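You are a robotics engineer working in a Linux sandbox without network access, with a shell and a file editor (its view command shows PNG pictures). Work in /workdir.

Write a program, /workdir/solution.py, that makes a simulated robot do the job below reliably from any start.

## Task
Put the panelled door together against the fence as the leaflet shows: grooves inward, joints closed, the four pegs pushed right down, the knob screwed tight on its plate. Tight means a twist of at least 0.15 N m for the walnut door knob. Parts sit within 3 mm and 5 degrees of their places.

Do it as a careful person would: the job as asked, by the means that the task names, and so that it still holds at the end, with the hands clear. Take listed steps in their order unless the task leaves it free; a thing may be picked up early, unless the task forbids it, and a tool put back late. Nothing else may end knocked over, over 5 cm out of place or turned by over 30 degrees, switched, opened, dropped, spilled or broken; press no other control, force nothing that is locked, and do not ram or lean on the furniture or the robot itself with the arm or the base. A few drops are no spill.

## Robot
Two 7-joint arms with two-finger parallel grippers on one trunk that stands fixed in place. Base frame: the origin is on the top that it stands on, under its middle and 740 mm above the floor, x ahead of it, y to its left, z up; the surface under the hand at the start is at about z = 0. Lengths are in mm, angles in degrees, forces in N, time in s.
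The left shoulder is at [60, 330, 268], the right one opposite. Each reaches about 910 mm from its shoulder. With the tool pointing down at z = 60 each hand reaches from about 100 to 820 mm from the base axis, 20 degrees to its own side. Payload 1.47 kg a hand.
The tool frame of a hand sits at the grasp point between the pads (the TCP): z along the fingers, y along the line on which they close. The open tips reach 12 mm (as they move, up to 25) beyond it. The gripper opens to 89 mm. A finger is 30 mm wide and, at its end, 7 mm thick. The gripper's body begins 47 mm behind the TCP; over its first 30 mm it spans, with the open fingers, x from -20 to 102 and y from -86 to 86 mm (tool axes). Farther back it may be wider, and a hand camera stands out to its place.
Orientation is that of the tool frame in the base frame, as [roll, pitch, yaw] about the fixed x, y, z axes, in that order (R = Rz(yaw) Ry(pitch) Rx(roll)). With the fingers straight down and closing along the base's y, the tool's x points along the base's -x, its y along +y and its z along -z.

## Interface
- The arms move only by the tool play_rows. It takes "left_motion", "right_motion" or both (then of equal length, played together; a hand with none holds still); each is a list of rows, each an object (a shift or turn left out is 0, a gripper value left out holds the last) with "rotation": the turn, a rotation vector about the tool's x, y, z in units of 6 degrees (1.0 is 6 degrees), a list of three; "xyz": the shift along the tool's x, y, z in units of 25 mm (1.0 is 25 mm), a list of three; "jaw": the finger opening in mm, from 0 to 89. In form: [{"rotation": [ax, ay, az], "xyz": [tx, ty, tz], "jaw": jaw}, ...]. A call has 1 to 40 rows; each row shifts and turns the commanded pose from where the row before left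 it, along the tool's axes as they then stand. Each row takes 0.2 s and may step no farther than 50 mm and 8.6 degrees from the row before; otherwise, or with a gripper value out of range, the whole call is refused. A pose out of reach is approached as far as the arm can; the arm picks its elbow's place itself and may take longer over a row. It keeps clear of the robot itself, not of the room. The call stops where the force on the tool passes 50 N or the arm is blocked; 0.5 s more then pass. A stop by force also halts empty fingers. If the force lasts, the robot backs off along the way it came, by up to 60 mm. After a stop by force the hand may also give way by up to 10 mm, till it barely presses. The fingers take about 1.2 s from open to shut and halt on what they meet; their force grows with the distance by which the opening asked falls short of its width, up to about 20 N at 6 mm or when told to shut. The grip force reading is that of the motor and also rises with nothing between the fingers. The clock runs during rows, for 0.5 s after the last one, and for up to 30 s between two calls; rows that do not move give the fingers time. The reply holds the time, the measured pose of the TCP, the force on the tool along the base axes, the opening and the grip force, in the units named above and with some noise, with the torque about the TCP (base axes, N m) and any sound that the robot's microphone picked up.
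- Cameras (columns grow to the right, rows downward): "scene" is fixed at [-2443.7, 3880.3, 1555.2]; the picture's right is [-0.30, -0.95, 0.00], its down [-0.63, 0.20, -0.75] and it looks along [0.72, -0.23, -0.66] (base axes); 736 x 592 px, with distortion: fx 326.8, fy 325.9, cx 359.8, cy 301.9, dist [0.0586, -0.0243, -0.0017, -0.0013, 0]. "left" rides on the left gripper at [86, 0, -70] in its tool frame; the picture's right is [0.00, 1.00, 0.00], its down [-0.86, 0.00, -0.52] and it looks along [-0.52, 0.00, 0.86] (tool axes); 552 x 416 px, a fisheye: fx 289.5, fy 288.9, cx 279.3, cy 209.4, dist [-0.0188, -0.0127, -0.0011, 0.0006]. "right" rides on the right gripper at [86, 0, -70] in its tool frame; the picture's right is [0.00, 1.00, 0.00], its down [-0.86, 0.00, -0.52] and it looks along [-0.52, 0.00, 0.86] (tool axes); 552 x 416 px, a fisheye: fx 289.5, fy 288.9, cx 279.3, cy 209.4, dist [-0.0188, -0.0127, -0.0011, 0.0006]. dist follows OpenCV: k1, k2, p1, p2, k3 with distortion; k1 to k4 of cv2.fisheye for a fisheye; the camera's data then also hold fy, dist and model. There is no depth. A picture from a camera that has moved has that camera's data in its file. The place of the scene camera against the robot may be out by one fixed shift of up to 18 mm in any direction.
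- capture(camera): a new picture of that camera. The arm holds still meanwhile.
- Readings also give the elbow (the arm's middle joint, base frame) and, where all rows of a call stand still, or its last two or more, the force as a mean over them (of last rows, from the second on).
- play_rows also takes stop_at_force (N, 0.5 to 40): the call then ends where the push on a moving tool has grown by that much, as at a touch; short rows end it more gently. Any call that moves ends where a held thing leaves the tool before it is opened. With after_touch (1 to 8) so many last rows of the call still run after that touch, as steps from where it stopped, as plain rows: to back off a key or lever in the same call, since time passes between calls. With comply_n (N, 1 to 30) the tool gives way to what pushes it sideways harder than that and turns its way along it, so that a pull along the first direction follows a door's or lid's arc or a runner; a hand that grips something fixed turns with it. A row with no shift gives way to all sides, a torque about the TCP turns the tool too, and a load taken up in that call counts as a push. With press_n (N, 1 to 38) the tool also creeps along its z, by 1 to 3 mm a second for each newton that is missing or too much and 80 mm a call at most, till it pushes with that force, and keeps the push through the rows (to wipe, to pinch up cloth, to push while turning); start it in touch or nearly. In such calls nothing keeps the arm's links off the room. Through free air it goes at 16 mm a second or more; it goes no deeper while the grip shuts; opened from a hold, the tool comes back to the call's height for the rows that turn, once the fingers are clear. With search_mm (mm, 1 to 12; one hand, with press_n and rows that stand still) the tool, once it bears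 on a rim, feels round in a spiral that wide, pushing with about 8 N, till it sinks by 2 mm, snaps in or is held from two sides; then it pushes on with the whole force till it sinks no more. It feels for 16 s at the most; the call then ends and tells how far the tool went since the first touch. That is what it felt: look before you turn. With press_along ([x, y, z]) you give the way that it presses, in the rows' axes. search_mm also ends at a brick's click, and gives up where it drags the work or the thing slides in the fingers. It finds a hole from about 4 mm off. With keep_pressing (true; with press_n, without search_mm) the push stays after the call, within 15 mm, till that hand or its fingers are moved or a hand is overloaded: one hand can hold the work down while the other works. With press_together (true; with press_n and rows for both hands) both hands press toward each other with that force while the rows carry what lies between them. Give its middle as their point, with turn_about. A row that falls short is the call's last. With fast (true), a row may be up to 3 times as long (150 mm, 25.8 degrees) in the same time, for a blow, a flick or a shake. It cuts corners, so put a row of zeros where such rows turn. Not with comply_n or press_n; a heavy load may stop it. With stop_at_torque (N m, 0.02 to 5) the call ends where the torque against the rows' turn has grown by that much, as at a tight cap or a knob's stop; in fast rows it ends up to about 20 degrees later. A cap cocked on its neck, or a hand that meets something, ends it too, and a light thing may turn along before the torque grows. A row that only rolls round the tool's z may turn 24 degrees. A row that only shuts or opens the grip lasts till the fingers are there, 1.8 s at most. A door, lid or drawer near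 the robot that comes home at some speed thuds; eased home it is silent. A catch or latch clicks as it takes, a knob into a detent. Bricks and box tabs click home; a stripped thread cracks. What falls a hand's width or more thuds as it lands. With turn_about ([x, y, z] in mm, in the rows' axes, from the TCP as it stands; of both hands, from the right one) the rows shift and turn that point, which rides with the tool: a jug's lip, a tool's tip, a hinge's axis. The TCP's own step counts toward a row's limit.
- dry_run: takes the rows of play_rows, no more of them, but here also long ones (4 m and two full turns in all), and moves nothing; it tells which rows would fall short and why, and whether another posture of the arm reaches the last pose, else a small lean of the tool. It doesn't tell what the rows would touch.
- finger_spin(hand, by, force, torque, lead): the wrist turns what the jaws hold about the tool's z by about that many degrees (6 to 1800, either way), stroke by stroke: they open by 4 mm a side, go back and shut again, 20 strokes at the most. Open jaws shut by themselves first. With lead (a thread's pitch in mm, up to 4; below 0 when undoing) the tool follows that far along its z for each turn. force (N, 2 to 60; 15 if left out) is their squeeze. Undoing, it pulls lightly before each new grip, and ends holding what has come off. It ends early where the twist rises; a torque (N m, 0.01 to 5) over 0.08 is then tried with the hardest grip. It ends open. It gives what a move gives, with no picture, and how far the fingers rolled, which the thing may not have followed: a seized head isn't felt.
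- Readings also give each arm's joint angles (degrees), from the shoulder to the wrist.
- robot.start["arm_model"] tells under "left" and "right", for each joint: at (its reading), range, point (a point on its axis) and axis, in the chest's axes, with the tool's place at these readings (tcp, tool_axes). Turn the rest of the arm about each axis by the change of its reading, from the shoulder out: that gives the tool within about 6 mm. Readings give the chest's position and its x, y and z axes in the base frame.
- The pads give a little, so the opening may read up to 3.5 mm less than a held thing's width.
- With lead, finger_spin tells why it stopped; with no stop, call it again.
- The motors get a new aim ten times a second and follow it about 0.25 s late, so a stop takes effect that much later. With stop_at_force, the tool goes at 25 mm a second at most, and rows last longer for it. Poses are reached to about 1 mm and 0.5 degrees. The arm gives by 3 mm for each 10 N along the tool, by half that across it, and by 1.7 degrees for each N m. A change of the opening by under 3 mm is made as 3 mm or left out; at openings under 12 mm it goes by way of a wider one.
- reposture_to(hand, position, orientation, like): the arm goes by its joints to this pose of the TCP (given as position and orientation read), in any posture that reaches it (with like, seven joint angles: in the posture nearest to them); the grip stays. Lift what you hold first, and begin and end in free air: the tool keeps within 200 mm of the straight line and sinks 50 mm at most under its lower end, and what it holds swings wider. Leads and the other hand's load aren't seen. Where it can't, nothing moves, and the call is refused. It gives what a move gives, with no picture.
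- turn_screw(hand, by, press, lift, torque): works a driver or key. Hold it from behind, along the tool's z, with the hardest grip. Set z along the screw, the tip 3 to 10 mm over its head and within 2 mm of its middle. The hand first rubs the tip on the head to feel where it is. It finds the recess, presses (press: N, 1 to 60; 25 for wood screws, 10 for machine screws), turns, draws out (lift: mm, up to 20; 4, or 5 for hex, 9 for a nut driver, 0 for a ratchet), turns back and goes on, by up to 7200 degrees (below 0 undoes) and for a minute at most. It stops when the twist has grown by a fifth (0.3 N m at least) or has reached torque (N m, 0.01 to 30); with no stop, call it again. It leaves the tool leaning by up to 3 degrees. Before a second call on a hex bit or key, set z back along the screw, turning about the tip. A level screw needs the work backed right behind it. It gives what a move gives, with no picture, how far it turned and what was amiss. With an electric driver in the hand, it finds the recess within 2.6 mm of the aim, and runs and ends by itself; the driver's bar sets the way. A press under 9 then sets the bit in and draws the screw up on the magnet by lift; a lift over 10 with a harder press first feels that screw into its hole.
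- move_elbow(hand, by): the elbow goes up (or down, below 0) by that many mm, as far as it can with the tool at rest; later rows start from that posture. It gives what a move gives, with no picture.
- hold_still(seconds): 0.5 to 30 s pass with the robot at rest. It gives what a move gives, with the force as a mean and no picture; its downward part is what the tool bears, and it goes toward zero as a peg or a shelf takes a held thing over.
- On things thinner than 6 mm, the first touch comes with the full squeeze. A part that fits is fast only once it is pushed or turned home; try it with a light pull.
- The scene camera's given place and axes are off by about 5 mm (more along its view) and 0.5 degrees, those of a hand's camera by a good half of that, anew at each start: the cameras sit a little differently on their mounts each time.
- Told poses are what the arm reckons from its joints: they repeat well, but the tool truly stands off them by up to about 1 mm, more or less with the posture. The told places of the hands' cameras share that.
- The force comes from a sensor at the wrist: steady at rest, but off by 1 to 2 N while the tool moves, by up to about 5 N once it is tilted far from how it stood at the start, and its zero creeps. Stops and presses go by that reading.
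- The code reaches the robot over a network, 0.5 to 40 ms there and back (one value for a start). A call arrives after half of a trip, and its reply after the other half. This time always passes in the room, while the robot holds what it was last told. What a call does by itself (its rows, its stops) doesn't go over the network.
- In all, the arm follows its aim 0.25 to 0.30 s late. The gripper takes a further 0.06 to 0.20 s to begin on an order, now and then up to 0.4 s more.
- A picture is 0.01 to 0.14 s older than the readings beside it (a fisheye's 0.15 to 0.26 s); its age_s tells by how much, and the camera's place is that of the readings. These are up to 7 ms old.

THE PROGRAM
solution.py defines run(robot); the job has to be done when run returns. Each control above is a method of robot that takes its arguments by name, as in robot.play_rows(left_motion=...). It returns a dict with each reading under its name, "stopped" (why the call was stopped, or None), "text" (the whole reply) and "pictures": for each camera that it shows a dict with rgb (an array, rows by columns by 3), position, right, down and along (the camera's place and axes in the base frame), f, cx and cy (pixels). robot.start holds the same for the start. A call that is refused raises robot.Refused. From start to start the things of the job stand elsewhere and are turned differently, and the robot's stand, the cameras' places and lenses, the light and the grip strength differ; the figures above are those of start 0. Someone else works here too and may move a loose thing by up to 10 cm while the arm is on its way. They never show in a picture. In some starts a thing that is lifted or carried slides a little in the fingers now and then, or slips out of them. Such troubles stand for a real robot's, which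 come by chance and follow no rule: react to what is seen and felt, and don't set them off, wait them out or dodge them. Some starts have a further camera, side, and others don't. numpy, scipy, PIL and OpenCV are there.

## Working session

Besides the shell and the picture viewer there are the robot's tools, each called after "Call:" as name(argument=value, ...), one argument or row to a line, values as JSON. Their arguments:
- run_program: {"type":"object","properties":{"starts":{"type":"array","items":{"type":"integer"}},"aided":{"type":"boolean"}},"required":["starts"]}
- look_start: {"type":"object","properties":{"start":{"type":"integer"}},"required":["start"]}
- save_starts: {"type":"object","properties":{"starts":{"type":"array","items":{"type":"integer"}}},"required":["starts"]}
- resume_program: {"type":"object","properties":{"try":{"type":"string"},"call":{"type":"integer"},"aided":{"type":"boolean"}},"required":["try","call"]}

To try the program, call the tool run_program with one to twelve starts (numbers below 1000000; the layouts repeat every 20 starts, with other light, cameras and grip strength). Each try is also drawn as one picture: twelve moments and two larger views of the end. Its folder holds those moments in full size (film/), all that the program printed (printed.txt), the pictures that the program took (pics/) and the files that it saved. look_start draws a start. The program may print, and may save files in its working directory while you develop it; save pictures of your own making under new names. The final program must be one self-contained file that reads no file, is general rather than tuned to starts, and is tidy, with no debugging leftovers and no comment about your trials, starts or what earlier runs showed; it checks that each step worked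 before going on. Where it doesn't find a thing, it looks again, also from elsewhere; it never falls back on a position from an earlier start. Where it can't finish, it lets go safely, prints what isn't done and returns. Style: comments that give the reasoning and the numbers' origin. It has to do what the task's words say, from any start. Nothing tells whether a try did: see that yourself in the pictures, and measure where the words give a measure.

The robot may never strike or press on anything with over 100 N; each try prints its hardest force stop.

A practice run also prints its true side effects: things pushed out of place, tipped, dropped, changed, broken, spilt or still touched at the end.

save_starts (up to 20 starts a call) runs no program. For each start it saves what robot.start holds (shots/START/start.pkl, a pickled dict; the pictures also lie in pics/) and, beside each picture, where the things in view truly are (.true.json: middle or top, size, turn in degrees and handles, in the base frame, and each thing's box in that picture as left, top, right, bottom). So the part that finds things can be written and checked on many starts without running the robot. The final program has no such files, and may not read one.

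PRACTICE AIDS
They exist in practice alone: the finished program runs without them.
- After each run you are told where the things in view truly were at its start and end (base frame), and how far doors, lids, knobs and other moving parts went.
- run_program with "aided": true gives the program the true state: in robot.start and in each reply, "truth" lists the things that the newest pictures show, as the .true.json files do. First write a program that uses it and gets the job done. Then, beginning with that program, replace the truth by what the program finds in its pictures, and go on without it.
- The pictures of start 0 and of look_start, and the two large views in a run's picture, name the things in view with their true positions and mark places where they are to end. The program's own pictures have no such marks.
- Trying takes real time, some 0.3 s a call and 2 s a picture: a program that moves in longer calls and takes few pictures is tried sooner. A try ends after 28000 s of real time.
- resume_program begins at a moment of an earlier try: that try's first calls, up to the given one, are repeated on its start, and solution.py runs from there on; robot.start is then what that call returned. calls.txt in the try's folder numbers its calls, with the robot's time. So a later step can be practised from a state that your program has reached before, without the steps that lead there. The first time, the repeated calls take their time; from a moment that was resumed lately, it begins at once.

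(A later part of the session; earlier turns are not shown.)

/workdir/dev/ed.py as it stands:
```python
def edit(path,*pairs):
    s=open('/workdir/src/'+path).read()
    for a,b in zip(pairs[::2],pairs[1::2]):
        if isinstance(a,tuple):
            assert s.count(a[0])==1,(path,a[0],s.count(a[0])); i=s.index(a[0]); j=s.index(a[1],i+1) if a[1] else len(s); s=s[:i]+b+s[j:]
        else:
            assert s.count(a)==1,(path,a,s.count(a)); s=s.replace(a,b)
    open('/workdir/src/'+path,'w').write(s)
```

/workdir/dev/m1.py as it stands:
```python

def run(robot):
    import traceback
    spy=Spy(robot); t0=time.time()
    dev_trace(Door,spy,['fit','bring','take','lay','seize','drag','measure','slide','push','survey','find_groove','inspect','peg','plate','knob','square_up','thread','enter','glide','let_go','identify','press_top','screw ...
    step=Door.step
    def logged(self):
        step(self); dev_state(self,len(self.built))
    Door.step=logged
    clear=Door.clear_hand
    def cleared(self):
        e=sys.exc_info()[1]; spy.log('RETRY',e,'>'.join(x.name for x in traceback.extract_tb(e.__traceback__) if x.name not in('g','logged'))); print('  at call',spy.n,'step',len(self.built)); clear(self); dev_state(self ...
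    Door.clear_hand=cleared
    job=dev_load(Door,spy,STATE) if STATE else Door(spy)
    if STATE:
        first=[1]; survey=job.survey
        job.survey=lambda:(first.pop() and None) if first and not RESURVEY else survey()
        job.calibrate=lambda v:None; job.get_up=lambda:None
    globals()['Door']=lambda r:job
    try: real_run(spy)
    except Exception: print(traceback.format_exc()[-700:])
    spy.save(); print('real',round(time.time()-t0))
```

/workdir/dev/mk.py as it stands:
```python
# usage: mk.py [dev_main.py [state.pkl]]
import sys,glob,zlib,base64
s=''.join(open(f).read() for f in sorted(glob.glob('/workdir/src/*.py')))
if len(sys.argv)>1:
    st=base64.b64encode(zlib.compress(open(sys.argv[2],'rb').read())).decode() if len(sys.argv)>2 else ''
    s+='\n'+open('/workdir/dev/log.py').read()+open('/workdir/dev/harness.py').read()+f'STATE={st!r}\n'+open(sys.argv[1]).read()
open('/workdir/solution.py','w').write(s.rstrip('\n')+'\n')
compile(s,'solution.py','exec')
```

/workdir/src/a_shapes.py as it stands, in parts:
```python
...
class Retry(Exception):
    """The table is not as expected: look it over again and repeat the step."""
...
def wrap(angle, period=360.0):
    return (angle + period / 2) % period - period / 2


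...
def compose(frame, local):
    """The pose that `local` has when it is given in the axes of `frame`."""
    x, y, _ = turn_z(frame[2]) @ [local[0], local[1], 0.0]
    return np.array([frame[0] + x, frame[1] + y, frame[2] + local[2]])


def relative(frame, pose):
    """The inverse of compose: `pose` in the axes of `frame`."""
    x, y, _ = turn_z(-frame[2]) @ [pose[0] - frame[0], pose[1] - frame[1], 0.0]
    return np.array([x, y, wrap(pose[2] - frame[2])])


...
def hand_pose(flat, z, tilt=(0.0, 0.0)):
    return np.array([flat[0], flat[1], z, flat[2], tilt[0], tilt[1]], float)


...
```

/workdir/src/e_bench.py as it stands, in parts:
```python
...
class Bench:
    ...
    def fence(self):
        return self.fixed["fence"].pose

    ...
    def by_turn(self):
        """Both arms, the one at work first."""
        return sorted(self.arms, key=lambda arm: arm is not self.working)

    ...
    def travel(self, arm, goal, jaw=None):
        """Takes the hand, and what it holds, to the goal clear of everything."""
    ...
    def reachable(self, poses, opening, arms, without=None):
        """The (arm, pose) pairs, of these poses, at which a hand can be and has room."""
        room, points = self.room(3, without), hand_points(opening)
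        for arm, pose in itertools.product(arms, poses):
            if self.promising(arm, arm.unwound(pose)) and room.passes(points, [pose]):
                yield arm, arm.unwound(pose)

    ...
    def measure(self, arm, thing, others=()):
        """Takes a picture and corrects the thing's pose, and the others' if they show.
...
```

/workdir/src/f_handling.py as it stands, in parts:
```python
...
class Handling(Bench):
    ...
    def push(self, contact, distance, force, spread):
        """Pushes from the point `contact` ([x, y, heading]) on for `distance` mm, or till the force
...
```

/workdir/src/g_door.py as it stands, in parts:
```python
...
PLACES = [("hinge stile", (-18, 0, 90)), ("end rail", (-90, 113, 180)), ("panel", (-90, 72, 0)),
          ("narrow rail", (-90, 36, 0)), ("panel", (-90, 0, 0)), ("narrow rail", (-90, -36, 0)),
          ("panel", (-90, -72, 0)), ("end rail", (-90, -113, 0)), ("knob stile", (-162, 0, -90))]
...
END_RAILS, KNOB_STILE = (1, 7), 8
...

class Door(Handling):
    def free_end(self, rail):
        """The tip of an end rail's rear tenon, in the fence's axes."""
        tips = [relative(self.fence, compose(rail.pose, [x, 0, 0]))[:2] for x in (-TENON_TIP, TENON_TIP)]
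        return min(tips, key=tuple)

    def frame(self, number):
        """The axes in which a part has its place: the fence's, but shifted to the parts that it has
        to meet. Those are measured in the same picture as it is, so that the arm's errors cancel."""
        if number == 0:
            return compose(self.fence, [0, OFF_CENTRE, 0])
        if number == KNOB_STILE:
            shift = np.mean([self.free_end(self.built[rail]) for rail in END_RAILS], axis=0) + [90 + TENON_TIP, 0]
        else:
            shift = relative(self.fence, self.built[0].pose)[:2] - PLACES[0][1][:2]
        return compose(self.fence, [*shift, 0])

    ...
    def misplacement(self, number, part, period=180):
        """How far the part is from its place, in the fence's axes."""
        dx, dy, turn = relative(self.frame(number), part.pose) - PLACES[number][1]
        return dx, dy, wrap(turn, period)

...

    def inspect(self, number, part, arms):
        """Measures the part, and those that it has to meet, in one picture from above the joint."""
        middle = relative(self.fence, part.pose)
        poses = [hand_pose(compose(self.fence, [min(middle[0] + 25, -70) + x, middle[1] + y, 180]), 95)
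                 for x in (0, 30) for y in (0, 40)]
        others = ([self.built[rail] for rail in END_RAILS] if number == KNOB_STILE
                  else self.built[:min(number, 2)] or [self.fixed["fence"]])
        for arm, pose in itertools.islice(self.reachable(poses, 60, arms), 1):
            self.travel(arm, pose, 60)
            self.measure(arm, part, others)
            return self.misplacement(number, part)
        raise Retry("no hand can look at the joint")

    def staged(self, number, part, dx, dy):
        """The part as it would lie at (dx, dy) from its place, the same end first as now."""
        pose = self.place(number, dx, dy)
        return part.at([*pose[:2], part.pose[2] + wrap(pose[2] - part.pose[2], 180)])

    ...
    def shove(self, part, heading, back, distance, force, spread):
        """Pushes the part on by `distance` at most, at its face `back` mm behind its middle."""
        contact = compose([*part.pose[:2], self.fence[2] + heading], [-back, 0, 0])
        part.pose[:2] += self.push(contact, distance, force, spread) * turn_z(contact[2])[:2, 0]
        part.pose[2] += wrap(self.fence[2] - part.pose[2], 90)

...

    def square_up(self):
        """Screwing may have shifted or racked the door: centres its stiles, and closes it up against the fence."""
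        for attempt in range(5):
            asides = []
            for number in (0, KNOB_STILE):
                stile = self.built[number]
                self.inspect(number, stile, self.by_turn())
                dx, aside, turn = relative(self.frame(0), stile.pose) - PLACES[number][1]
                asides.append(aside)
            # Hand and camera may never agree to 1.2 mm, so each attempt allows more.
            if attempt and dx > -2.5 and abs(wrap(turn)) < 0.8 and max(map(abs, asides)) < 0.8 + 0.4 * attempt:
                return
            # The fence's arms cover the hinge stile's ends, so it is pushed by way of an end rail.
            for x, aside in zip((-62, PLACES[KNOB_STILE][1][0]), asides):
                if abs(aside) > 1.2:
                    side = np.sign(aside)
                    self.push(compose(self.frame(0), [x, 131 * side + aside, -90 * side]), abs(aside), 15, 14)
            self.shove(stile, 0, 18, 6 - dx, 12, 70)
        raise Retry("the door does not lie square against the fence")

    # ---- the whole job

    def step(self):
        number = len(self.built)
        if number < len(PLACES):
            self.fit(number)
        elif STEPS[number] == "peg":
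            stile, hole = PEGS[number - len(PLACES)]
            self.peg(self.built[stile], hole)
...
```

View /workdir/v/a.png

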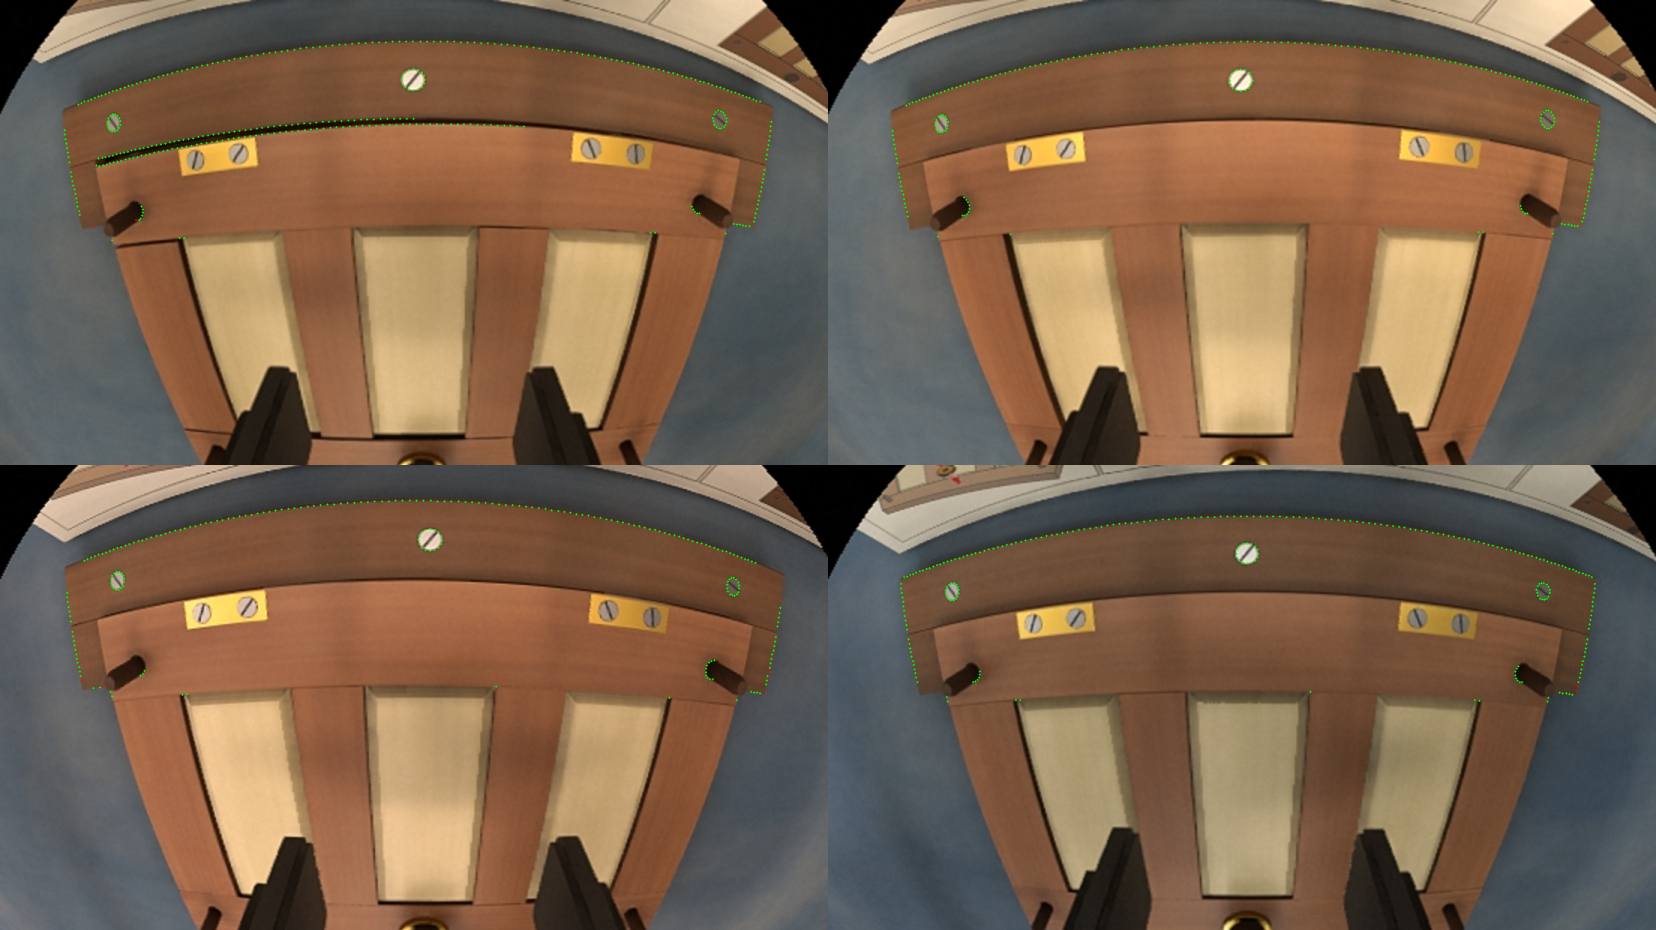

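```bash
cd /workdir && cat > v/ed1.py <<'EOF'
import sys; sys.path.insert(0,'dev')
from ed import edit
edit('g_door.py',
('''    def inspect(self, number, part, arms):''','''    def staged('''),
'''    def examine(self, thing, others, arms):
        """Measures things on the site in one picture from above."""
        middle = relative(self.fence, thing.pose)
        poses = [hand_pose(compose(self.fence, [min(middle[0] + 25, -70) + x, middle[1] + y, 180]), 95)
                 for x in (0, 30) for y in (0, 40)]
        for arm, pose in itertools.islice(self.reachable(poses, 60, arms), 1):
            self.travel(arm, pose, 60)
            return self.measure(arm, thing, others)
        raise Retry(f"no hand can look at the {thing.kind}")

    def inspect(self, number, part, arms):
        """Measures the part along with those that it has to meet, and returns its misplacement."""
        others = self.end_rails if number == KNOB_STILE else self.built[:min(number, 2)] or [self.fixed["fence"]]
        self.examine(part, others, arms)
        return self.misplacement(number, part)

''',
'''class Door(Handling):
''','''class Door(Handling):
    @property
    def end_rails(self):
        return [self.built[number] for number in END_RAILS]

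''',
'''np.mean([self.free_end(self.built[rail]) for rail in END_RAILS], axis=0)''','''np.mean([self.free_end(rail) for rail in self.end_rails], axis=0)''',
('''    def square_up(self):''','''    # ---- the whole job'''),
'''    def square_up(self):
        """Screwing may have shifted or racked the door: centres its stiles, and closes it up against the fence."""
        stile = self.built[KNOB_STILE]
        for attempt in range(5):
            self.examine(self.fixed["fence"], self.end_rails, self.by_turn())  # as this arm sees it
            self.inspect(KNOB_STILE, stile, self.by_turn())
            dx, aside, turn = relative(self.frame(0), stile.pose) - PLACES[KNOB_STILE][1]
            # The hinge stile has no free rim left, but the rails lie midway between the stiles.
            hinge_aside = sum(relative(self.frame(0), rail.pose)[1] for rail in self.end_rails) - aside
            # Hand and camera may never agree to 1.2 mm, so each attempt allows more.
            centred = max(abs(aside), abs(hinge_aside)) < 0.8 + 0.4 * attempt
            if attempt and centred and dx > -2.5 and abs(wrap(turn)) < 0.8:
                return
            # The fingers push on the door's edge, just clear of the fence's arm and at the knob stile's end.
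            for x, off in ((-62, hinge_aside), (-162, aside)):
                if abs(off) > 1.2:
                    side = np.sign(off)
                    self.push(compose(self.frame(0), [x, 131 * side + off, -90 * side]), abs(off), 15, 14)
            self.shove(stile, 0, 18, 6 - dx, 12, 70)
        raise Retry("the door does not lie square against the fence")

''')
EOF
python3 v/ed1.py && python3 dev/mk.py dev/m1.py runs/041_start119/state_15.pkl && awk 'length>120' src/*.py
```

```text
(no output)
```

Call:
resume_program(
  try="041_start119",
  call=418,
  aided=true,
)

```text
start 119: the program ran to its end; ended at 1014 s after 17 calls; force stops 0; side effects: none; picture: runs/044_start119/film.png
truly, at the start (base frame, mm): hinge stile middle [368.0, 61.0, 9.0], turned 5.0 degrees; knob stile middle [353.0, 164.0, 14.0], turned 2.0 degrees; end rail middle [335.0, 241.0, 9.0], turned -15.0 degrees; narrow rail middle [400.0, -116.0, 9.0], turned 38.0 degrees; end rail middle [403.0, 387.0, 9.0], turned 77.0 degrees; narrow rail middle [546.0, -444.0, 9.0], turned 60.0 degrees; maple panel middle [202.0, -248.0, 9.0], turned -104.0 degrees; maple panel middle [318.0, -449.0, 9.0], turned 38.0 degrees; maple panel middle [368.0, -624.0, 9.0], turned -175.0 degrees; walnut peg middle [458.0, 287.0, 23.0], turned -90.0 degrees; walnut peg middle [502.0, 287.0, 23.0], turned -90.0 degrees; walnut peg middle [458.0, 243.0, 23.0], turned -90.0 degrees; walnut peg middle [502.0, 243.0, 23.0], turned -90.0 degrees; brass knob plate middle [425.0, -510.0, 12.0], turned -90.0 degrees; walnut door knob middle [437.0, -418.0, 14.0], turned 75.0 degrees; door leaflet middle [631.0, -149.0, 133.0], turned -94.0 degrees
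truly, at the end (base frame, mm): hinge stile middle [472.0, -110.0, 9.0], turned 90.0 degrees; knob stile middle [328.0, -110.0, 14.0], turned -90.0 degrees; end rail middle [400.0, 2.0, 9.0], turned -180.0 degrees; narrow rail middle [400.0, -76.0, 9.0], turned 0.0 degrees; end rail middle [400.0, -224.0, 9.0], turned 0.0 degrees; narrow rail middle [400.0, -147.0, 9.0], turned -180.0 degrees; maple panel middle [400.0, -40.0, 9.0], turned 0.0 degrees; maple panel middle [400.0, -111.0, 9.0], turned 0.0 degrees; maple panel middle [400.0, -183.0, 9.0], turned -180.0 degrees; walnut peg middle [468.0, 2.0, 19.0], turned -135.0 degrees; walnut peg middle [332.0, 2.0, 19.0], turned -75.0 degrees; walnut peg middle [468.0, -223.0, 19.0], turned -135.0 degrees; walnut peg middle [332.0, -224.0, 19.0], turned -74.0 degrees; brass knob plate middle [325.0, -111.0, 20.0], turned -90.0 degrees; walnut door knob middle [325.0, -110.0, 36.0], turned -95.0 degrees; door leaflet middle [631.0, -149.0, 133.0], turned -94.0 degrees
The door is together.
real 44
```

```bash
cd /workdir && python3 dev/mk.py && cp solution.py v/final_045.py && wc solution.py && awk 'length>120' solution.py; grep -n -i -E "#.*(start|trial|\brun|try|tried|practice|truth)" solution.py; python3 -m pyflakes solution.py 2>&1 | head
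```

```text
  1914  12626 102589 solution.py
74:# these shapes to close pictures. x runs along a part, +y toward its groove.
1488:# Where to try a hole, along and across the pads. It takes a thing from 0.8 mm off; the
python3.13: No module named pyflakes
```

Call:
run_program(
  starts=[120,121,122,123,124,125,126,127,128,129],
)

```text
start 120: the program ran to its end; ended at 1176 s after 539 calls; force stops 0; side effects: none; picture: runs/045_start120/film.png
truly, at the start (base frame, mm): hinge stile middle [349.0, 282.0, 9.0], turned -10.0 degrees; knob stile middle [137.0, 156.0, 14.0], turned -160.0 degrees; end rail middle [183.0, 472.0, 9.0], turned -140.0 degrees; narrow rail middle [490.0, -368.0, 9.0], turned 108.0 degrees; end rail middle [575.0, 480.0, 9.0], turned 53.0 degrees; narrow rail middle [376.0, 63.0, 9.0], turned 4.0 degrees; maple panel middle [184.0, -112.0, 9.0], turned 27.0 degrees; maple panel middle [192.0, -272.0, 9.0], turned -144.0 degrees; maple panel middle [341.0, -458.0, 9.0], turned -18.0 degrees; walnut peg middle [408.0, 437.0, 23.0], turned -90.0 degrees; walnut peg middle [452.0, 437.0, 23.0], turned -90.0 degrees; walnut peg middle [408.0, 393.0, 23.0], turned -90.0 degrees; walnut peg middle [452.0, 393.0, 23.0], turned -90.0 degrees; brass knob plate middle [375.0, -360.0, 12.0], turned -90.0 degrees; walnut door knob middle [288.0, -202.0, 14.0], turned -89.0 degrees; door leaflet middle [583.0, 0.0, 133.0], turned -90.0 degrees
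truly, at the end (base frame, mm): hinge stile middle [422.0, 40.0, 9.0], turned 90.0 degrees; knob stile middle [278.0, 40.0, 14.0], turned -90.0 degrees; end rail middle [350.0, -73.0, 9.0], turned 0.0 degrees; narrow rail middle [350.0, 5.0, 9.0], turned 0.0 degrees; end rail middle [350.0, 153.0, 9.0], turned 180.0 degrees; narrow rail middle [350.0, 77.0, 9.0], turned 0.0 degrees; maple panel middle [350.0, 112.0, 9.0], turned 0.0 degrees; maple panel middle [350.0, 41.0, 9.0], turned 180.0 degrees; maple panel middle [350.0, -30.0, 9.0], turned 0.0 degrees; walnut peg middle [418.0, 154.0, 19.0], turned -105.0 degrees; walnut peg middle [282.0, -73.0, 19.0], turned -105.0 degrees; walnut peg middle [418.0, -73.0, 19.0], turned -136.0 degrees; walnut peg middle [282.0, 153.0, 19.0], turned -105.0 degrees; brass knob plate middle [275.0, 40.0, 20.0], turned -90.0 degrees; walnut door knob middle [275.0, 40.0, 36.0], turned 105.0 degrees; door leaflet middle [583.0, 0.0, 133.0], turned -90.0 degrees
Looking again: something is in the way of the narrow rail.
Looking again: the hinge stile is not where it was.
The door is together.

start 121: the program ran to its end; ended at 1059 s after 473 calls; force stops 0; side effects: none; picture: runs/045_start121/film.png
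truly, at the start (base frame, mm): hinge stile middle [318.0, 101.0, 9.0], turned 2.0 degrees; knob stile middle [363.0, -27.0, 14.0], turned 144.0 degrees; end rail middle [175.0, 242.0, 9.0], turned -89.0 degrees; narrow rail middle [406.0, -203.0, 9.0], turned -145.0 degrees; end rail middle [609.0, 397.0, 9.0], turned -61.0 degrees; narrow rail middle [380.0, -342.0, 9.0], turned 84.0 degrees; maple panel middle [118.0, -185.0, 9.0], turned -120.0 degrees; maple panel middle [206.0, -345.0, 9.0], turned 19.0 degrees; maple panel middle [333.0, -566.0, 9.0], turned -105.0 degrees; walnut peg middle [458.0, 287.0, 23.0], turned -90.0 degrees; walnut peg middle [502.0, 287.0, 23.0], turned -90.0 degrees; walnut peg middle [458.0, 243.0, 23.0], turned -90.0 degrees; walnut peg middle [502.0, 243.0, 23.0], turned -90.0 degrees; brass knob plate middle [425.0, -510.0, 12.0], turned -90.0 degrees; walnut door knob middle [329.0, -462.0, 14.0], turned -48.0 degrees; door leaflet middle [644.0, -106.0, 133.0], turned -89.0 degrees
truly, at the end (base frame, mm): hinge stile middle [472.0, -111.0, 9.0], turned 90.0 degrees; knob stile middle [328.0, -111.0, 14.0], turned -90.0 degrees; end rail middle [400.0, 2.0, 9.0], turned 180.0 degrees; narrow rail middle [400.0, -145.0, 9.0], turned 180.0 degrees; end rail middle [400.0, -224.0, 9.0], turned 0.0 degrees; narrow rail middle [400.0, -74.0, 9.0], turned 0.0 degrees; maple panel middle [400.0, -109.0, 9.0], turned 0.0 degrees; maple panel middle [400.0, -38.0, 9.0], turned 0.0 degrees; maple panel middle [400.0, -180.0, 9.0], turned 0.0 degrees; walnut peg middle [468.0, 3.0, 19.0], turned -105.0 degrees; walnut peg middle [332.0, 2.0, 19.0], turned -75.0 degrees; walnut peg middle [468.0, -223.0, 19.0], turned -135.0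 degrees; walnut peg middle [332.0, -224.0, 19.0], turned -75.0 degrees; brass knob plate middle [325.0, -111.0, 20.0], turned -90.0 degrees; walnut door knob middle [325.0, -111.0, 36.0], turned 102.0 degrees
Looking again: the hinge stile has slipped out.
The door is together.

start 122: the program ran to its end; ended at 1094 s after 499 calls; force stops 0; side effects: none; picture: runs/045_start122/film.png
truly, at the start (base frame, mm): hinge stile middle [338.0, 83.0, 9.0], turned 2.0 degrees; knob stile middle [427.0, 165.0, 14.0], turned 6.0 degrees; end rail middle [304.0, 4.0, 9.0], turned 8.0 degrees; narrow rail middle [270.0, -127.0, 9.0], turned 40.0 degrees; end rail middle [347.0, 308.0, 9.0], turned 103.0 degrees; narrow rail middle [377.0, -276.0, 9.0], turned -135.0 degrees; maple panel middle [195.0, -253.0, 9.0], turned 87.0 degrees; maple panel middle [330.0, -380.0, 9.0], turned -8.0 degrees; maple panel middle [355.0, -617.0, 9.0], turned -177.0 degrees; walnut peg middle [458.0, 287.0, 23.0], turned -90.0 degrees; walnut peg middle [502.0, 287.0, 23.0], turned -90.0 degrees; walnut peg middle [458.0, 243.0, 23.0], turned -90.0 degrees; walnut peg middle [502.0, 243.0, 23.0], turned -90.0 degrees; brass knob plate middle [425.0, -510.0, 12.0], turned -90.0 degrees; walnut door knob middle [476.0, -374.0, 14.0], turned -137.0 degrees; door leaflet middle [627.0, -152.0, 133.0], turned -89.0 degrees
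truly, at the end (base frame, mm): hinge stile middle [472.0, -111.0, 9.0], turned 90.0 degrees; knob stile middle [328.0, -111.0, 14.0], turned -90.0 degrees; end rail middle [400.0, 2.0, 9.0], turned 180.0 degrees; narrow rail middle [400.0, -74.0, 9.0], turned 0.0 degrees; end rail middle [400.0, -223.0, 9.0], turned 0.0 degrees; narrow rail middle [400.0, -145.0, 9.0], turned 180.0 degrees; maple panel middle [400.0, -110.0, 9.0], turned -180.0 degrees; maple panel middle [400.0, -39.0, 9.0], turned 0.0 degrees; maple panel middle [400.0, -181.0, 9.0], turned -180.0 degrees; walnut peg middle [468.0, 3.0, 19.0], turned -105.0 degrees; walnut peg middle [332.0, 3.0, 19.0], turned -105.0 degrees; walnut peg middle [468.0, -223.0, 19.0], turned -135.0 degrees; walnut peg middle [332.0, -224.0, 19.0], turned -75.0 degrees; brass knob plate middle [326.0, -110.0, 20.0], turned -90.0 degrees; walnut door knob middle [325.0, -111.0, 36.0], turned 38.0 degrees
Looking again: the end rail is not where it was.
Looking again: the plate is not where it was.
The door is together.

start 123: the program ran to its end; ended at 1110 s after 496 calls; force stops 0; side effects: none; picture: runs/045_start123/film.png
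truly, at the start (base frame, mm): hinge stile middle [273.0, 269.0, 9.0], turned 177.0 degrees; knob stile middle [413.0, 72.0, 14.0], turned -1.0 degrees; end rail middle [409.0, -9.0, 9.0], turned -175.0 degrees; narrow rail middle [363.0, -134.0, 9.0], turned -101.0 degrees; end rail middle [263.0, -190.0, 9.0], turned 55.0 degrees; narrow rail middle [340.0, -344.0, 9.0], turned 132.0 degrees; maple panel middle [260.0, -445.0, 9.0], turned -4.0 degrees; maple panel middle [293.0, -556.0, 9.0], turned -126.0 degrees; maple panel middle [368.0, -735.0, 9.0], turned 108.0 degrees; walnut peg middle [458.0, 187.0, 23.0], turned -90.0 degrees; walnut peg middle [502.0, 187.0, 23.0], turned -90.0 degrees; walnut peg middle [458.0, 143.0, 23.0], turned -90.0 degrees; walnut peg middle [502.0, 143.0, 23.0], turned -90.0 degrees; brass knob plate middle [425.0, -610.0, 12.0], turned -90.0 degrees; walnut door knob middle [424.0, -478.0, 14.0], turned -161.0 degrees; door leaflet middle [619.0, -336.0, 133.0], turned -91.0 degrees
truly, at the end (base frame, mm): hinge stile middle [472.0, -211.0, 9.0], turned 90.0 degrees; knob stile middle [328.0, -210.0, 14.0], turned -90.0 degrees; end rail middle [400.0, -324.0, 9.0], turned 0.0 degrees; narrow rail middle [400.0, -246.0, 9.0], turned 0.0 degrees; end rail middle [400.0, -98.0, 9.0], turned 180.0 degrees; narrow rail middle [400.0, -175.0, 9.0], turned 180.0 degrees; maple panel middle [400.0, -139.0, 9.0], turned 0.0 degrees; maple panel middle [400.0, -210.0, 9.0], turned 180.0 degrees; maple panel middle [400.0, -281.0, 9.0], turned -180.0 degrees; walnut peg middle [468.0, -323.0, 19.0], turned -105.0 degrees; walnut peg middle [332.0, -323.0, 19.0], turned -105.0 degrees; walnut peg middle [468.0, -97.0, 19.0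], turned -105.0 degrees; walnut peg middle [332.0, -97.0, 19.0], turned -75.0 degrees; brass knob plate middle [325.0, -210.0, 20.0], turned -90.0 degrees; walnut door knob middle [325.0, -210.0, 36.0], turned 1.0 degrees; door leaflet middle [619.0, -336.0, 133.0], turned -91.0 degrees
Looking again: the narrow rail is not where it was.
Looking again: the narrow rail has slipped out.
The door is together.

start 124: the program ran to its end; ended at 1073 s after 492 calls; force stops 0; side effects: none; picture: runs/045_start124/film.png
truly, at the start (base frame, mm): hinge stile middle [302.0, -23.0, 9.0], turned 1.0 degrees; knob stile middle [470.0, 70.0, 14.0], turned 2.0 degrees; end rail middle [261.0, 165.0, 9.0], turned 53.0 degrees; narrow rail middle [399.0, -137.0, 9.0], turned -45.0 degrees; end rail middle [661.0, 208.0, 9.0], turned -125.0 degrees; narrow rail middle [622.0, -520.0, 9.0], turned 101.0 degrees; maple panel middle [262.0, -340.0, 9.0], turned 83.0 degrees; maple panel middle [208.0, -493.0, 9.0], turned 16.0 degrees; maple panel middle [342.0, -688.0, 9.0], turned 70.0 degrees; walnut peg middle [458.0, 187.0, 23.0], turned -90.0 degrees; walnut peg middle [502.0, 187.0, 23.0], turned -90.0 degrees; walnut peg middle [458.0, 143.0, 23.0], turned -90.0 degrees; walnut peg middle [502.0, 143.0, 23.0], turned -90.0 degrees; brass knob plate middle [425.0, -610.0, 12.0], turned -90.0 degrees; walnut door knob middle [370.0, -344.0, 14.0], turned 165.0 degrees; door leaflet middle [641.0, -221.0, 133.0], turned -91.0 degrees
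truly, at the end (base frame, mm): hinge stile middle [472.0, -210.0, 9.0], turned 90.0 degrees; knob stile middle [328.0, -210.0, 14.0], turned -90.0 degrees; end rail middle [400.0, -97.0, 9.0], turned 180.0 degrees; narrow rail middle [400.0, -245.0, 9.0], turned 180.0 degrees; end rail middle [400.0, -323.0, 9.0], turned 0.0 degrees; narrow rail middle [400.0, -174.0, 9.0], turned 180.0 degrees; maple panel middle [400.0, -138.0, 9.0], turned -180.0 degrees; maple panel middle [400.0, -209.0, 9.0], turned 0.0 degrees; maple panel middle [400.0, -281.0, 9.0], turned 0.0 degrees; walnut peg middle [468.0, -323.0, 19.0], turned -105.0 degrees; walnut peg middle [332.0, -323.0, 19.0], turned -95.0 degrees; walnut peg middle [468.0, -97.0, 19.0], turned -105.0 degrees; walnut peg middle [332.0, -97.0, 19.0], turned -105.0 degrees; brass knob plate middle [326.0, -210.0, 20.0], turned -89.0 degrees; walnut door knob middle [325.0, -210.0, 36.0], turned -6.0 degrees; narrow plane iron middle [350.0, 550.0, 17.0], turned -90.0 degrees
Looking again: the plate is not where it was.
The door is together.

start 125: the program ran to its end; ended at 1034 s after 463 calls; force stops 0; side effects: none; picture: runs/045_start125/film.png
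truly, at the start (base frame, mm): hinge stile middle [256.0, -88.0, 9.0], turned 21.0 degrees; knob stile middle [364.0, 115.0, 14.0], turned -180.0 degrees; end rail middle [303.0, 49.0, 9.0], turned -3.0 degrees; narrow rail middle [400.0, -246.0, 9.0], turned 6.0 degrees; end rail middle [302.0, 253.0, 9.0], turned -54.0 degrees; narrow rail middle [391.0, -368.0, 9.0], turned -105.0 degrees; maple panel middle [252.0, -243.0, 9.0], turned -115.0 degrees; maple panel middle [268.0, -429.0, 9.0], turned -13.0 degrees; maple panel middle [328.0, -622.0, 9.0], turned 29.0 degrees; walnut peg middle [458.0, 237.0, 23.0], turned -90.0 degrees; walnut peg middle [502.0, 237.0, 23.0], turned -90.0 degrees; walnut peg middle [458.0, 193.0, 23.0], turned -90.0 degrees; walnut peg middle [502.0, 193.0, 23.0], turned -90.0 degrees; brass knob plate middle [425.0, -560.0, 12.0], turned -90.0 degrees; walnut door knob middle [413.0, -477.0, 14.0], turned -71.0 degrees; door leaflet middle [631.0, -76.0, 133.0], turned -90.0 degrees
truly, at the end (base frame, mm): hinge stile middle [472.0, -159.0, 9.0], turned 90.0 degrees; knob stile middle [328.0, -160.0, 14.0], turned -90.0 degrees; end rail middle [400.0, -47.0, 9.0], turned 180.0 degrees; narrow rail middle [400.0, -124.0, 9.0], turned 0.0 degrees; end rail middle [400.0, -273.0, 9.0], turned 0.0 degrees; narrow rail middle [400.0, -195.0, 9.0], turned 180.0 degrees; maple panel middle [400.0, -88.0, 9.0], turned 0.0 degrees; maple panel middle [400.0, -159.0, 9.0], turned 0.0 degrees; maple panel middle [400.0, -231.0, 9.0], turned 0.0 degrees; walnut peg middle [468.0, -46.0, 19.0], turned -90.0 degrees; walnut peg middle [332.0, -273.0, 19.0], turned -75.0 degrees; walnut peg middle [468.0, -273.0, 19.0], turned -105.0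 degrees; walnut peg middle [332.0, -47.0, 19.0], turned -87.0 degrees; brass knob plate middle [326.0, -160.0, 20.0], turned -89.0 degrees; walnut door knob middle [325.0, -160.0, 36.0], turned 140.0 degrees
The door is together.

start 126: the program ran to its end; ended at 1107 s after 503 calls; force stops 0; side effects: none; picture: runs/045_start126/film.png
truly, at the start (base frame, mm): hinge stile middle [213.0, -86.0, 9.0], turned -5.0 degrees; knob stile middle [385.0, 124.0, 14.0], turned -1.0 degrees; end rail middle [278.0, 201.0, 9.0], turned 6.0 degrees; narrow rail middle [317.0, -177.0, 9.0], turned -20.0 degrees; end rail middle [392.0, 358.0, 9.0], turned 51.0 degrees; narrow rail middle [426.0, -299.0, 9.0], turned 78.0 degrees; maple panel middle [187.0, -293.0, 9.0], turned 0.0 degrees; maple panel middle [405.0, -469.0, 9.0], turned 2.0 degrees; maple panel middle [331.0, -673.0, 9.0], turned -74.0 degrees; walnut peg middle [458.0, 237.0, 23.0], turned -90.0 degrees; walnut peg middle [502.0, 237.0, 23.0], turned -90.0 degrees; walnut peg middle [458.0, 193.0, 23.0], turned -90.0 degrees; walnut peg middle [502.0, 193.0, 23.0], turned -90.0 degrees; brass knob plate middle [425.0, -560.0, 12.0], turned -90.0 degrees; walnut door knob middle [265.0, -361.0, 14.0], turned 167.0 degrees; door leaflet middle [628.0, -138.0, 133.0], turned -93.0 degrees
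truly, at the end (base frame, mm): hinge stile middle [472.0, -160.0, 9.0], turned 90.0 degrees; knob stile middle [328.0, -160.0, 14.0], turned -90.0 degrees; end rail middle [400.0, -47.0, 9.0], turned -180.0 degrees; narrow rail middle [400.0, -196.0, 9.0], turned 180.0 degrees; end rail middle [400.0, -273.0, 9.0], turned 0.0 degrees; narrow rail middle [400.0, -124.0, 9.0], turned 0.0 degrees; maple panel middle [400.0, -88.0, 9.0], turned 0.0 degrees; maple panel middle [400.0, -159.0, 9.0], turned 0.0 degrees; maple panel middle [400.0, -232.0, 9.0], turned 0.0 degrees; walnut peg middle [468.0, -46.0, 19.0], turned -75.0 degrees; walnut peg middle [332.0, -273.0, 19.0], turned -74.0 degrees; walnut peg middle [468.0, -272.0, 19.0], turned -106.0 degrees; walnut peg middle [332.0, -47.0, 19.0], turned -75.0 degrees; brass knob plate middle [326.0, -160.0, 20.0], turned -90.0 degrees; walnut door knob middle [325.0, -160.0, 36.0], turned -4.0 degrees; door leaflet middle [628.0, -138.0, 133.0], turned -93.0 degrees
Looking again: the end rail is not where it was.
The door is together.

start 127: the program ran to its end; ended at 1214 s after 547 calls; force stops 0; side effects: none; picture: runs/045_start127/film.png
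truly, at the start (base frame, mm): hinge stile middle [609.0, 255.0, 9.0], turned -90.0 degrees; knob stile middle [181.0, 64.0, 14.0], turned -34.0 degrees; end rail middle [256.0, 222.0, 9.0], turned 12.0 degrees; narrow rail middle [420.0, -128.0, 9.0], turned 16.0 degrees; end rail middle [375.0, 358.0, 9.0], turned 46.0 degrees; narrow rail middle [492.0, -463.0, 9.0], turned 132.0 degrees; maple panel middle [347.0, -332.0, 9.0], turned -109.0 degrees; maple panel middle [291.0, -502.0, 9.0], turned 2.0 degrees; maple panel middle [323.0, -638.0, 9.0], turned -163.0 degrees; walnut peg middle [458.0, 237.0, 23.0], turned -90.0 degrees; walnut peg middle [502.0, 237.0, 23.0], turned -90.0 degrees; walnut peg middle [458.0, 193.0, 23.0], turned -90.0 degrees; walnut peg middle [502.0, 193.0, 23.0], turned -90.0 degrees; brass knob plate middle [425.0, -560.0, 12.0], turned -90.0 degrees; walnut door knob middle [388.0, -503.0, 14.0], turned 101.0 degrees; door leaflet middle [627.0, -119.0, 133.0], turned -87.0 degrees
truly, at the end (base frame, mm): hinge stile middle [472.0, -161.0, 9.0], turned 90.0 degrees; knob stile middle [329.0, -161.0, 14.0], turned -90.0 degrees; end rail middle [400.0, -48.0, 9.0], turned 180.0 degrees; narrow rail middle [400.0, -124.0, 9.0], turned 0.0 degrees; end rail middle [400.0, -273.0, 9.0], turned 0.0 degrees; narrow rail middle [400.0, -195.0, 9.0], turned 180.0 degrees; maple panel middle [400.0, -89.0, 9.0], turned -180.0 degrees; maple panel middle [400.0, -160.0, 9.0], turned 0.0 degrees; maple panel middle [400.0, -231.0, 9.0], turned -180.0 degrees; walnut peg middle [468.0, -47.0, 19.0], turned -105.0 degrees; walnut peg middle [332.0, -274.0, 19.0], turned -165.0 degrees; walnut peg middle [469.0, -273.0, 19.0], turned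 -105.0 degrees; walnut peg middle [332.0, -48.0, 19.0], turned -75.0 degrees; brass knob plate middle [325.0, -161.0, 20.0], turned -89.0 degrees; walnut door knob middle [326.0, -161.0, 36.0], turned -93.0 degrees
Looking again: the knob stile is not where it was.
Looking again: the peg has slipped out.
The door is together.

start 128: the program ran to its end; ended at 1040 s after 452 calls; force stops 0; side effects: none; picture: runs/045_start128/film.png
truly, at the start (base frame, mm): hinge stile middle [350.0, -79.0, 9.0], turned 141.0 degrees; knob stile middle [296.0, 125.0, 14.0], turned 26.0 degrees; end rail middle [615.0, 378.0, 9.0], turned -129.0 degrees; narrow rail middle [308.0, -282.0, 9.0], turned 22.0 degrees; end rail middle [358.0, 395.0, 9.0], turned -52.0 degrees; narrow rail middle [548.0, -550.0, 9.0], turned -83.0 degrees; maple panel middle [158.0, -176.0, 9.0], turned 73.0 degrees; maple panel middle [223.0, -401.0, 9.0], turned 31.0 degrees; maple panel middle [297.0, -629.0, 9.0], turned 48.0 degrees; walnut peg middle [458.0, 287.0, 23.0], turned -90.0 degrees; walnut peg middle [502.0, 287.0, 23.0], turned -90.0 degrees; walnut peg middle [458.0, 243.0, 23.0], turned -90.0 degrees; walnut peg middle [502.0, 243.0, 23.0], turned -90.0 degrees; brass knob plate middle [425.0, -510.0, 12.0], turned -90.0 degrees; walnut door knob middle [323.0, -348.0, 14.0], turned 81.0 degrees; door leaflet middle [632.0, -136.0, 133.0], turned -95.0 degrees
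truly, at the end (base frame, mm): hinge stile middle [472.0, -110.0, 9.0], turned 90.0 degrees; knob stile middle [328.0, -111.0, 14.0], turned -90.0 degrees; end rail middle [400.0, 2.0, 9.0], turned -180.0 degrees; narrow rail middle [400.0, -74.0, 9.0], turned 0.0 degrees; end rail middle [400.0, -223.0, 9.0], turned 0.0 degrees; narrow rail middle [400.0, -147.0, 9.0], turned 0.0 degrees; maple panel middle [400.0, -39.0, 9.0], turned -180.0 degrees; maple panel middle [400.0, -182.0, 9.0], turned 0.0 degrees; maple panel middle [400.0, -111.0, 9.0], turned 0.0 degrees; walnut peg middle [468.0, 3.0, 19.0], turned -109.0 degrees; walnut peg middle [332.0, 3.0, 19.0], turned -75.0 degrees; walnut peg middle [468.0, -223.0, 19.0], turned -105.0 degrees; walnut peg middle [332.0, -224.0, 19.0], turned -75.0 degrees; brass knob plate middle [326.0, -111.0, 20.0], turned -91.0 degrees; walnut door knob middle [325.0, -111.0, 36.0], turned -95.0 degrees; door leaflet middle [632.0, -136.0, 133.0], turned -95.0 degrees
Looking again: the panel is not where it was.
The door is together.

start 129: the program ran to its end; ended at 1046 s after 461 calls; force stops 0; side effects: none; picture: runs/045_start129/film.png
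truly, at the start (base frame, mm): hinge stile middle [185.0, 125.0, 9.0], turned -10.0 degrees; knob stile middle [155.0, 237.0, 14.0], turned -177.0 degrees; end rail middle [215.0, -27.0, 9.0], turned 152.0 degrees; narrow rail middle [370.0, -444.0, 9.0], turned 97.0 degrees; end rail middle [265.0, 339.0, 9.0], turned 30.0 degrees; narrow rail middle [263.0, -153.0, 9.0], turned 160.0 degrees; maple panel middle [248.0, -347.0, 9.0], turned -178.0 degrees; maple panel middle [193.0, -458.0, 9.0], turned 9.0 degrees; maple panel middle [216.0, -639.0, 9.0], turned -45.0 degrees; walnut peg middle [408.0, 237.0, 23.0], turned -90.0 degrees; walnut peg middle [452.0, 237.0, 23.0], turned -90.0 degrees; walnut peg middle [408.0, 193.0, 23.0], turned -90.0 degrees; walnut peg middle [452.0, 193.0, 23.0], turned -90.0 degrees; brass knob plate middle [375.0, -560.0, 12.0], turned -90.0 degrees; walnut door knob middle [425.0, -362.0, 14.0], turned -25.0 degrees; door leaflet middle [587.0, -203.0, 133.0], turned -90.0 degrees
truly, at the end (base frame, mm): hinge stile middle [422.0, -159.0, 9.0], turned 90.0 degrees; knob stile middle [278.0, -160.0, 14.0], turned -90.0 degrees; end rail middle [350.0, -47.0, 9.0], turned -180.0 degrees; narrow rail middle [350.0, -124.0, 9.0], turned -180.0 degrees; end rail middle [350.0, -273.0, 9.0], turned 0.0 degrees; narrow rail middle [350.0, -196.0, 9.0], turned 0.0 degrees; maple panel middle [350.0, -88.0, 9.0], turned -179.0 degrees; maple panel middle [350.0, -231.0, 9.0], turned 0.0 degrees; maple panel middle [350.0, -160.0, 9.0], turned 0.0 degrees; walnut peg middle [418.0, -47.0, 19.0], turned -105.0 degrees; walnut peg middle [282.0, -273.0, 19.0], turned -105.0 degrees; walnut peg middle [418.0, -272.0, 19.0],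 turned -75.0 degrees; walnut peg middle [282.0, -47.0, 19.0], turned -75.0 degrees; brass knob plate middle [276.0, -161.0, 20.0], turned -90.0 degrees; walnut door knob middle [275.0, -160.0, 36.0], turned 163.0 degrees
The door is together.
```

View /workdir/runs/045_start120/film.png

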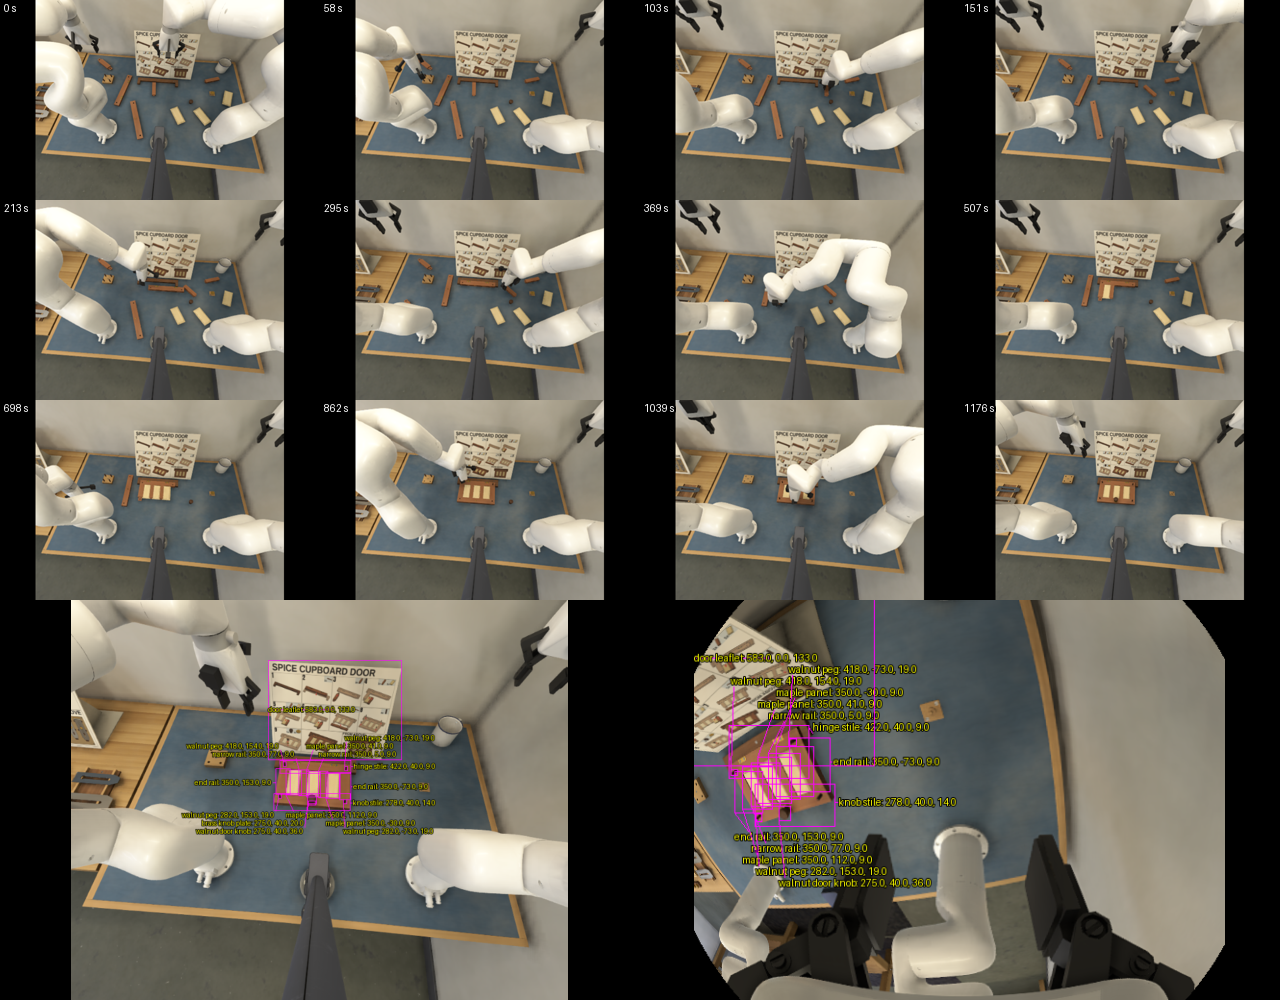

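```bash
cd /workdir; ls runs/045_start120; sed -n 1,5p runs/045_start120/calls.txt | cut -c1-300; for s in 120 121 122 123 124 125 126 127 128 129; do echo $s $(grep -c finger_spin runs/045_start$s/calls.txt) $(grep finger_spin runs/045_start$s/calls.txt | tail -1 | cut -c1-200); done; cat dev/sheet.py dev/where.py
```

```text
calls.txt
film
film.png
pics
printed.txt
solution.py
1 1.4 s play_rows
2 2.8 s play_rows
3 7.7 s play_rows
4 13.1 s play_rows
5 13.1 s capture
120 3 513 1123.1 s finger_spin
121 3 443 1000.4 s finger_spin
122 3 461 1016.4 s finger_spin
123 3 466 1046.6 s finger_spin
124 2 458 1008.0 s finger_spin
125 2 436 980.3 s finger_spin
126 2 484 1076.2 s finger_spin
127 3 509 1137.3 s finger_spin
128 3 434 1009.2 s finger_spin
129 3 435 992.5 s finger_spin
# sheet.py run cols scale name1 name2 ...
import sys,cv2,numpy as np
run,cols,sc=sys.argv[1],int(sys.argv[2]),float(sys.argv[3])
ims=[]
for n in sys.argv[4:]:
    im=cv2.imread(f'{run}/pics/{n}.png'); im=cv2.resize(im,None,fx=sc,fy=sc,interpolation=cv2.INTER_CUBIC if sc>1 else cv2.INTER_AREA)
    cv2.putText(im,n,(5,18),0,0.6,(0,255,255),2); ims.append(im)
while len(ims)%cols: ims.append(ims[0]*0)
cv2.imwrite('/workdir/v/a.png',np.vstack([np.hstack(ims[i:i+cols]) for i in range(0,len(ims),cols)]))
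# where.py run [from to]: list pictures with camera position
import sys,glob,json,os
run=sys.argv[1]; lo,hi=(int(sys.argv[2]),int(sys.argv[3])) if len(sys.argv)>2 else (0,99999)
fs=sorted(glob.glob(run+'/pics/*.json'),key=lambda f:int(os.path.basename(f).split('_')[0]))
print('; '.join(f"{os.path.basename(f)[:-5]} {[round(v) for v in json.load(open(f))['position']]}" for f in fs if lo<=int(os.path.basename(f).split('_')[0])<=hi))
```

```bash
cd /workdir && python3 dev/where.py runs/045_start120 10 32; sed -n 28,62p runs/045_start120/calls.txt | tr '\n' ';'; ls runs/045_start120/film
```

```text
012_right [401, -312, 390]; 015_right [482, 43, 389]; 018_right [341, -183, 390]; 023_left [482, 333, 390]; 025_left [398, 302, 391]; 028_left [346, 488, 200]; 030_left [479, 439, 200]
28 72.6 s play_rows;29 75.3 s play_rows;30 81.2 s play_rows;31 81.2 s capture;32 85.5 s play_rows;33 85.5 s capture;34 89.8 s play_rows;35 89.8 s capture;36 95.1 s play_rows;37 95.1 s capture;38 97.9 s play_rows;39 99.1 s play_rows;40 100.0 s play_rows;41 102.7 s play_rows;42 104.5 s play_rows;43 105.3 s play_rows;44 108.0 s play_rows;45 109.9 s play_rows;46 110.6 s play_rows;47 111.6 s play_rows;48 112.8 s play_rows;49 114.1 s play_rows;50 117.3 s play_rows;51 118.7 s play_rows;52 118.7 s capture;53 120.9 s play_rows;54 121.0 s capture;55 124.1 s play_rows;56 125.4 s move_elbow;57 125.4 s capture;58 127.2 s play_rows;59 129.3 s play_rows;60 129.4 s capture;61 132.4 s play_rows;62 132.4 s capture;00_0s.png
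01_58s.png
02_103s.png
03_151s.png
04_213s.png
05_295s.png
06_369s.png
07_507s.png
08_698s.png
09_862s.png
10_1039s.png
11_1176s.png
```

```bash
cd /workdir && python3 dev/where.py runs/045_start120 33 100; ls runs/045_start120/pics | grep png | sed -n 10,30p | tr '\n' ' '
```

```text
033_left [387, 331, 200]; 040_right [247, 65, 200]; 042_right [380, 110, 200]; 045_right [377, -30, 200]; 048_right [461, 70, 144]; 066_right [485, -168, 389]; 068_right [475, -385, 390]; 072_right [395, -314, 390]; 075_right [475, 42, 390]; 078_right [335, -184, 390]; 082_left [476, 332, 391]; 085_left [391, 301, 390]; 091_right [434, 267, 144]
025_left.png 028_left.png 030_left.png 033_left.png 040_right.png 042_right.png 045_right.png 048_right.png 066_right.png 068_right.png 072_right.png 075_right.png 078_right.png 082_left.png 085_left.png 091_right.png 101_right.png 103_right.png 105_right.png 110_right.png 112_right.png 
```

```bash
cd /workdir && python3 dev/sheet.py runs/045_start120 3 0.9 015_right 045_right 048_right 072_right 075_right 091_right
```

```text
(no output)
```

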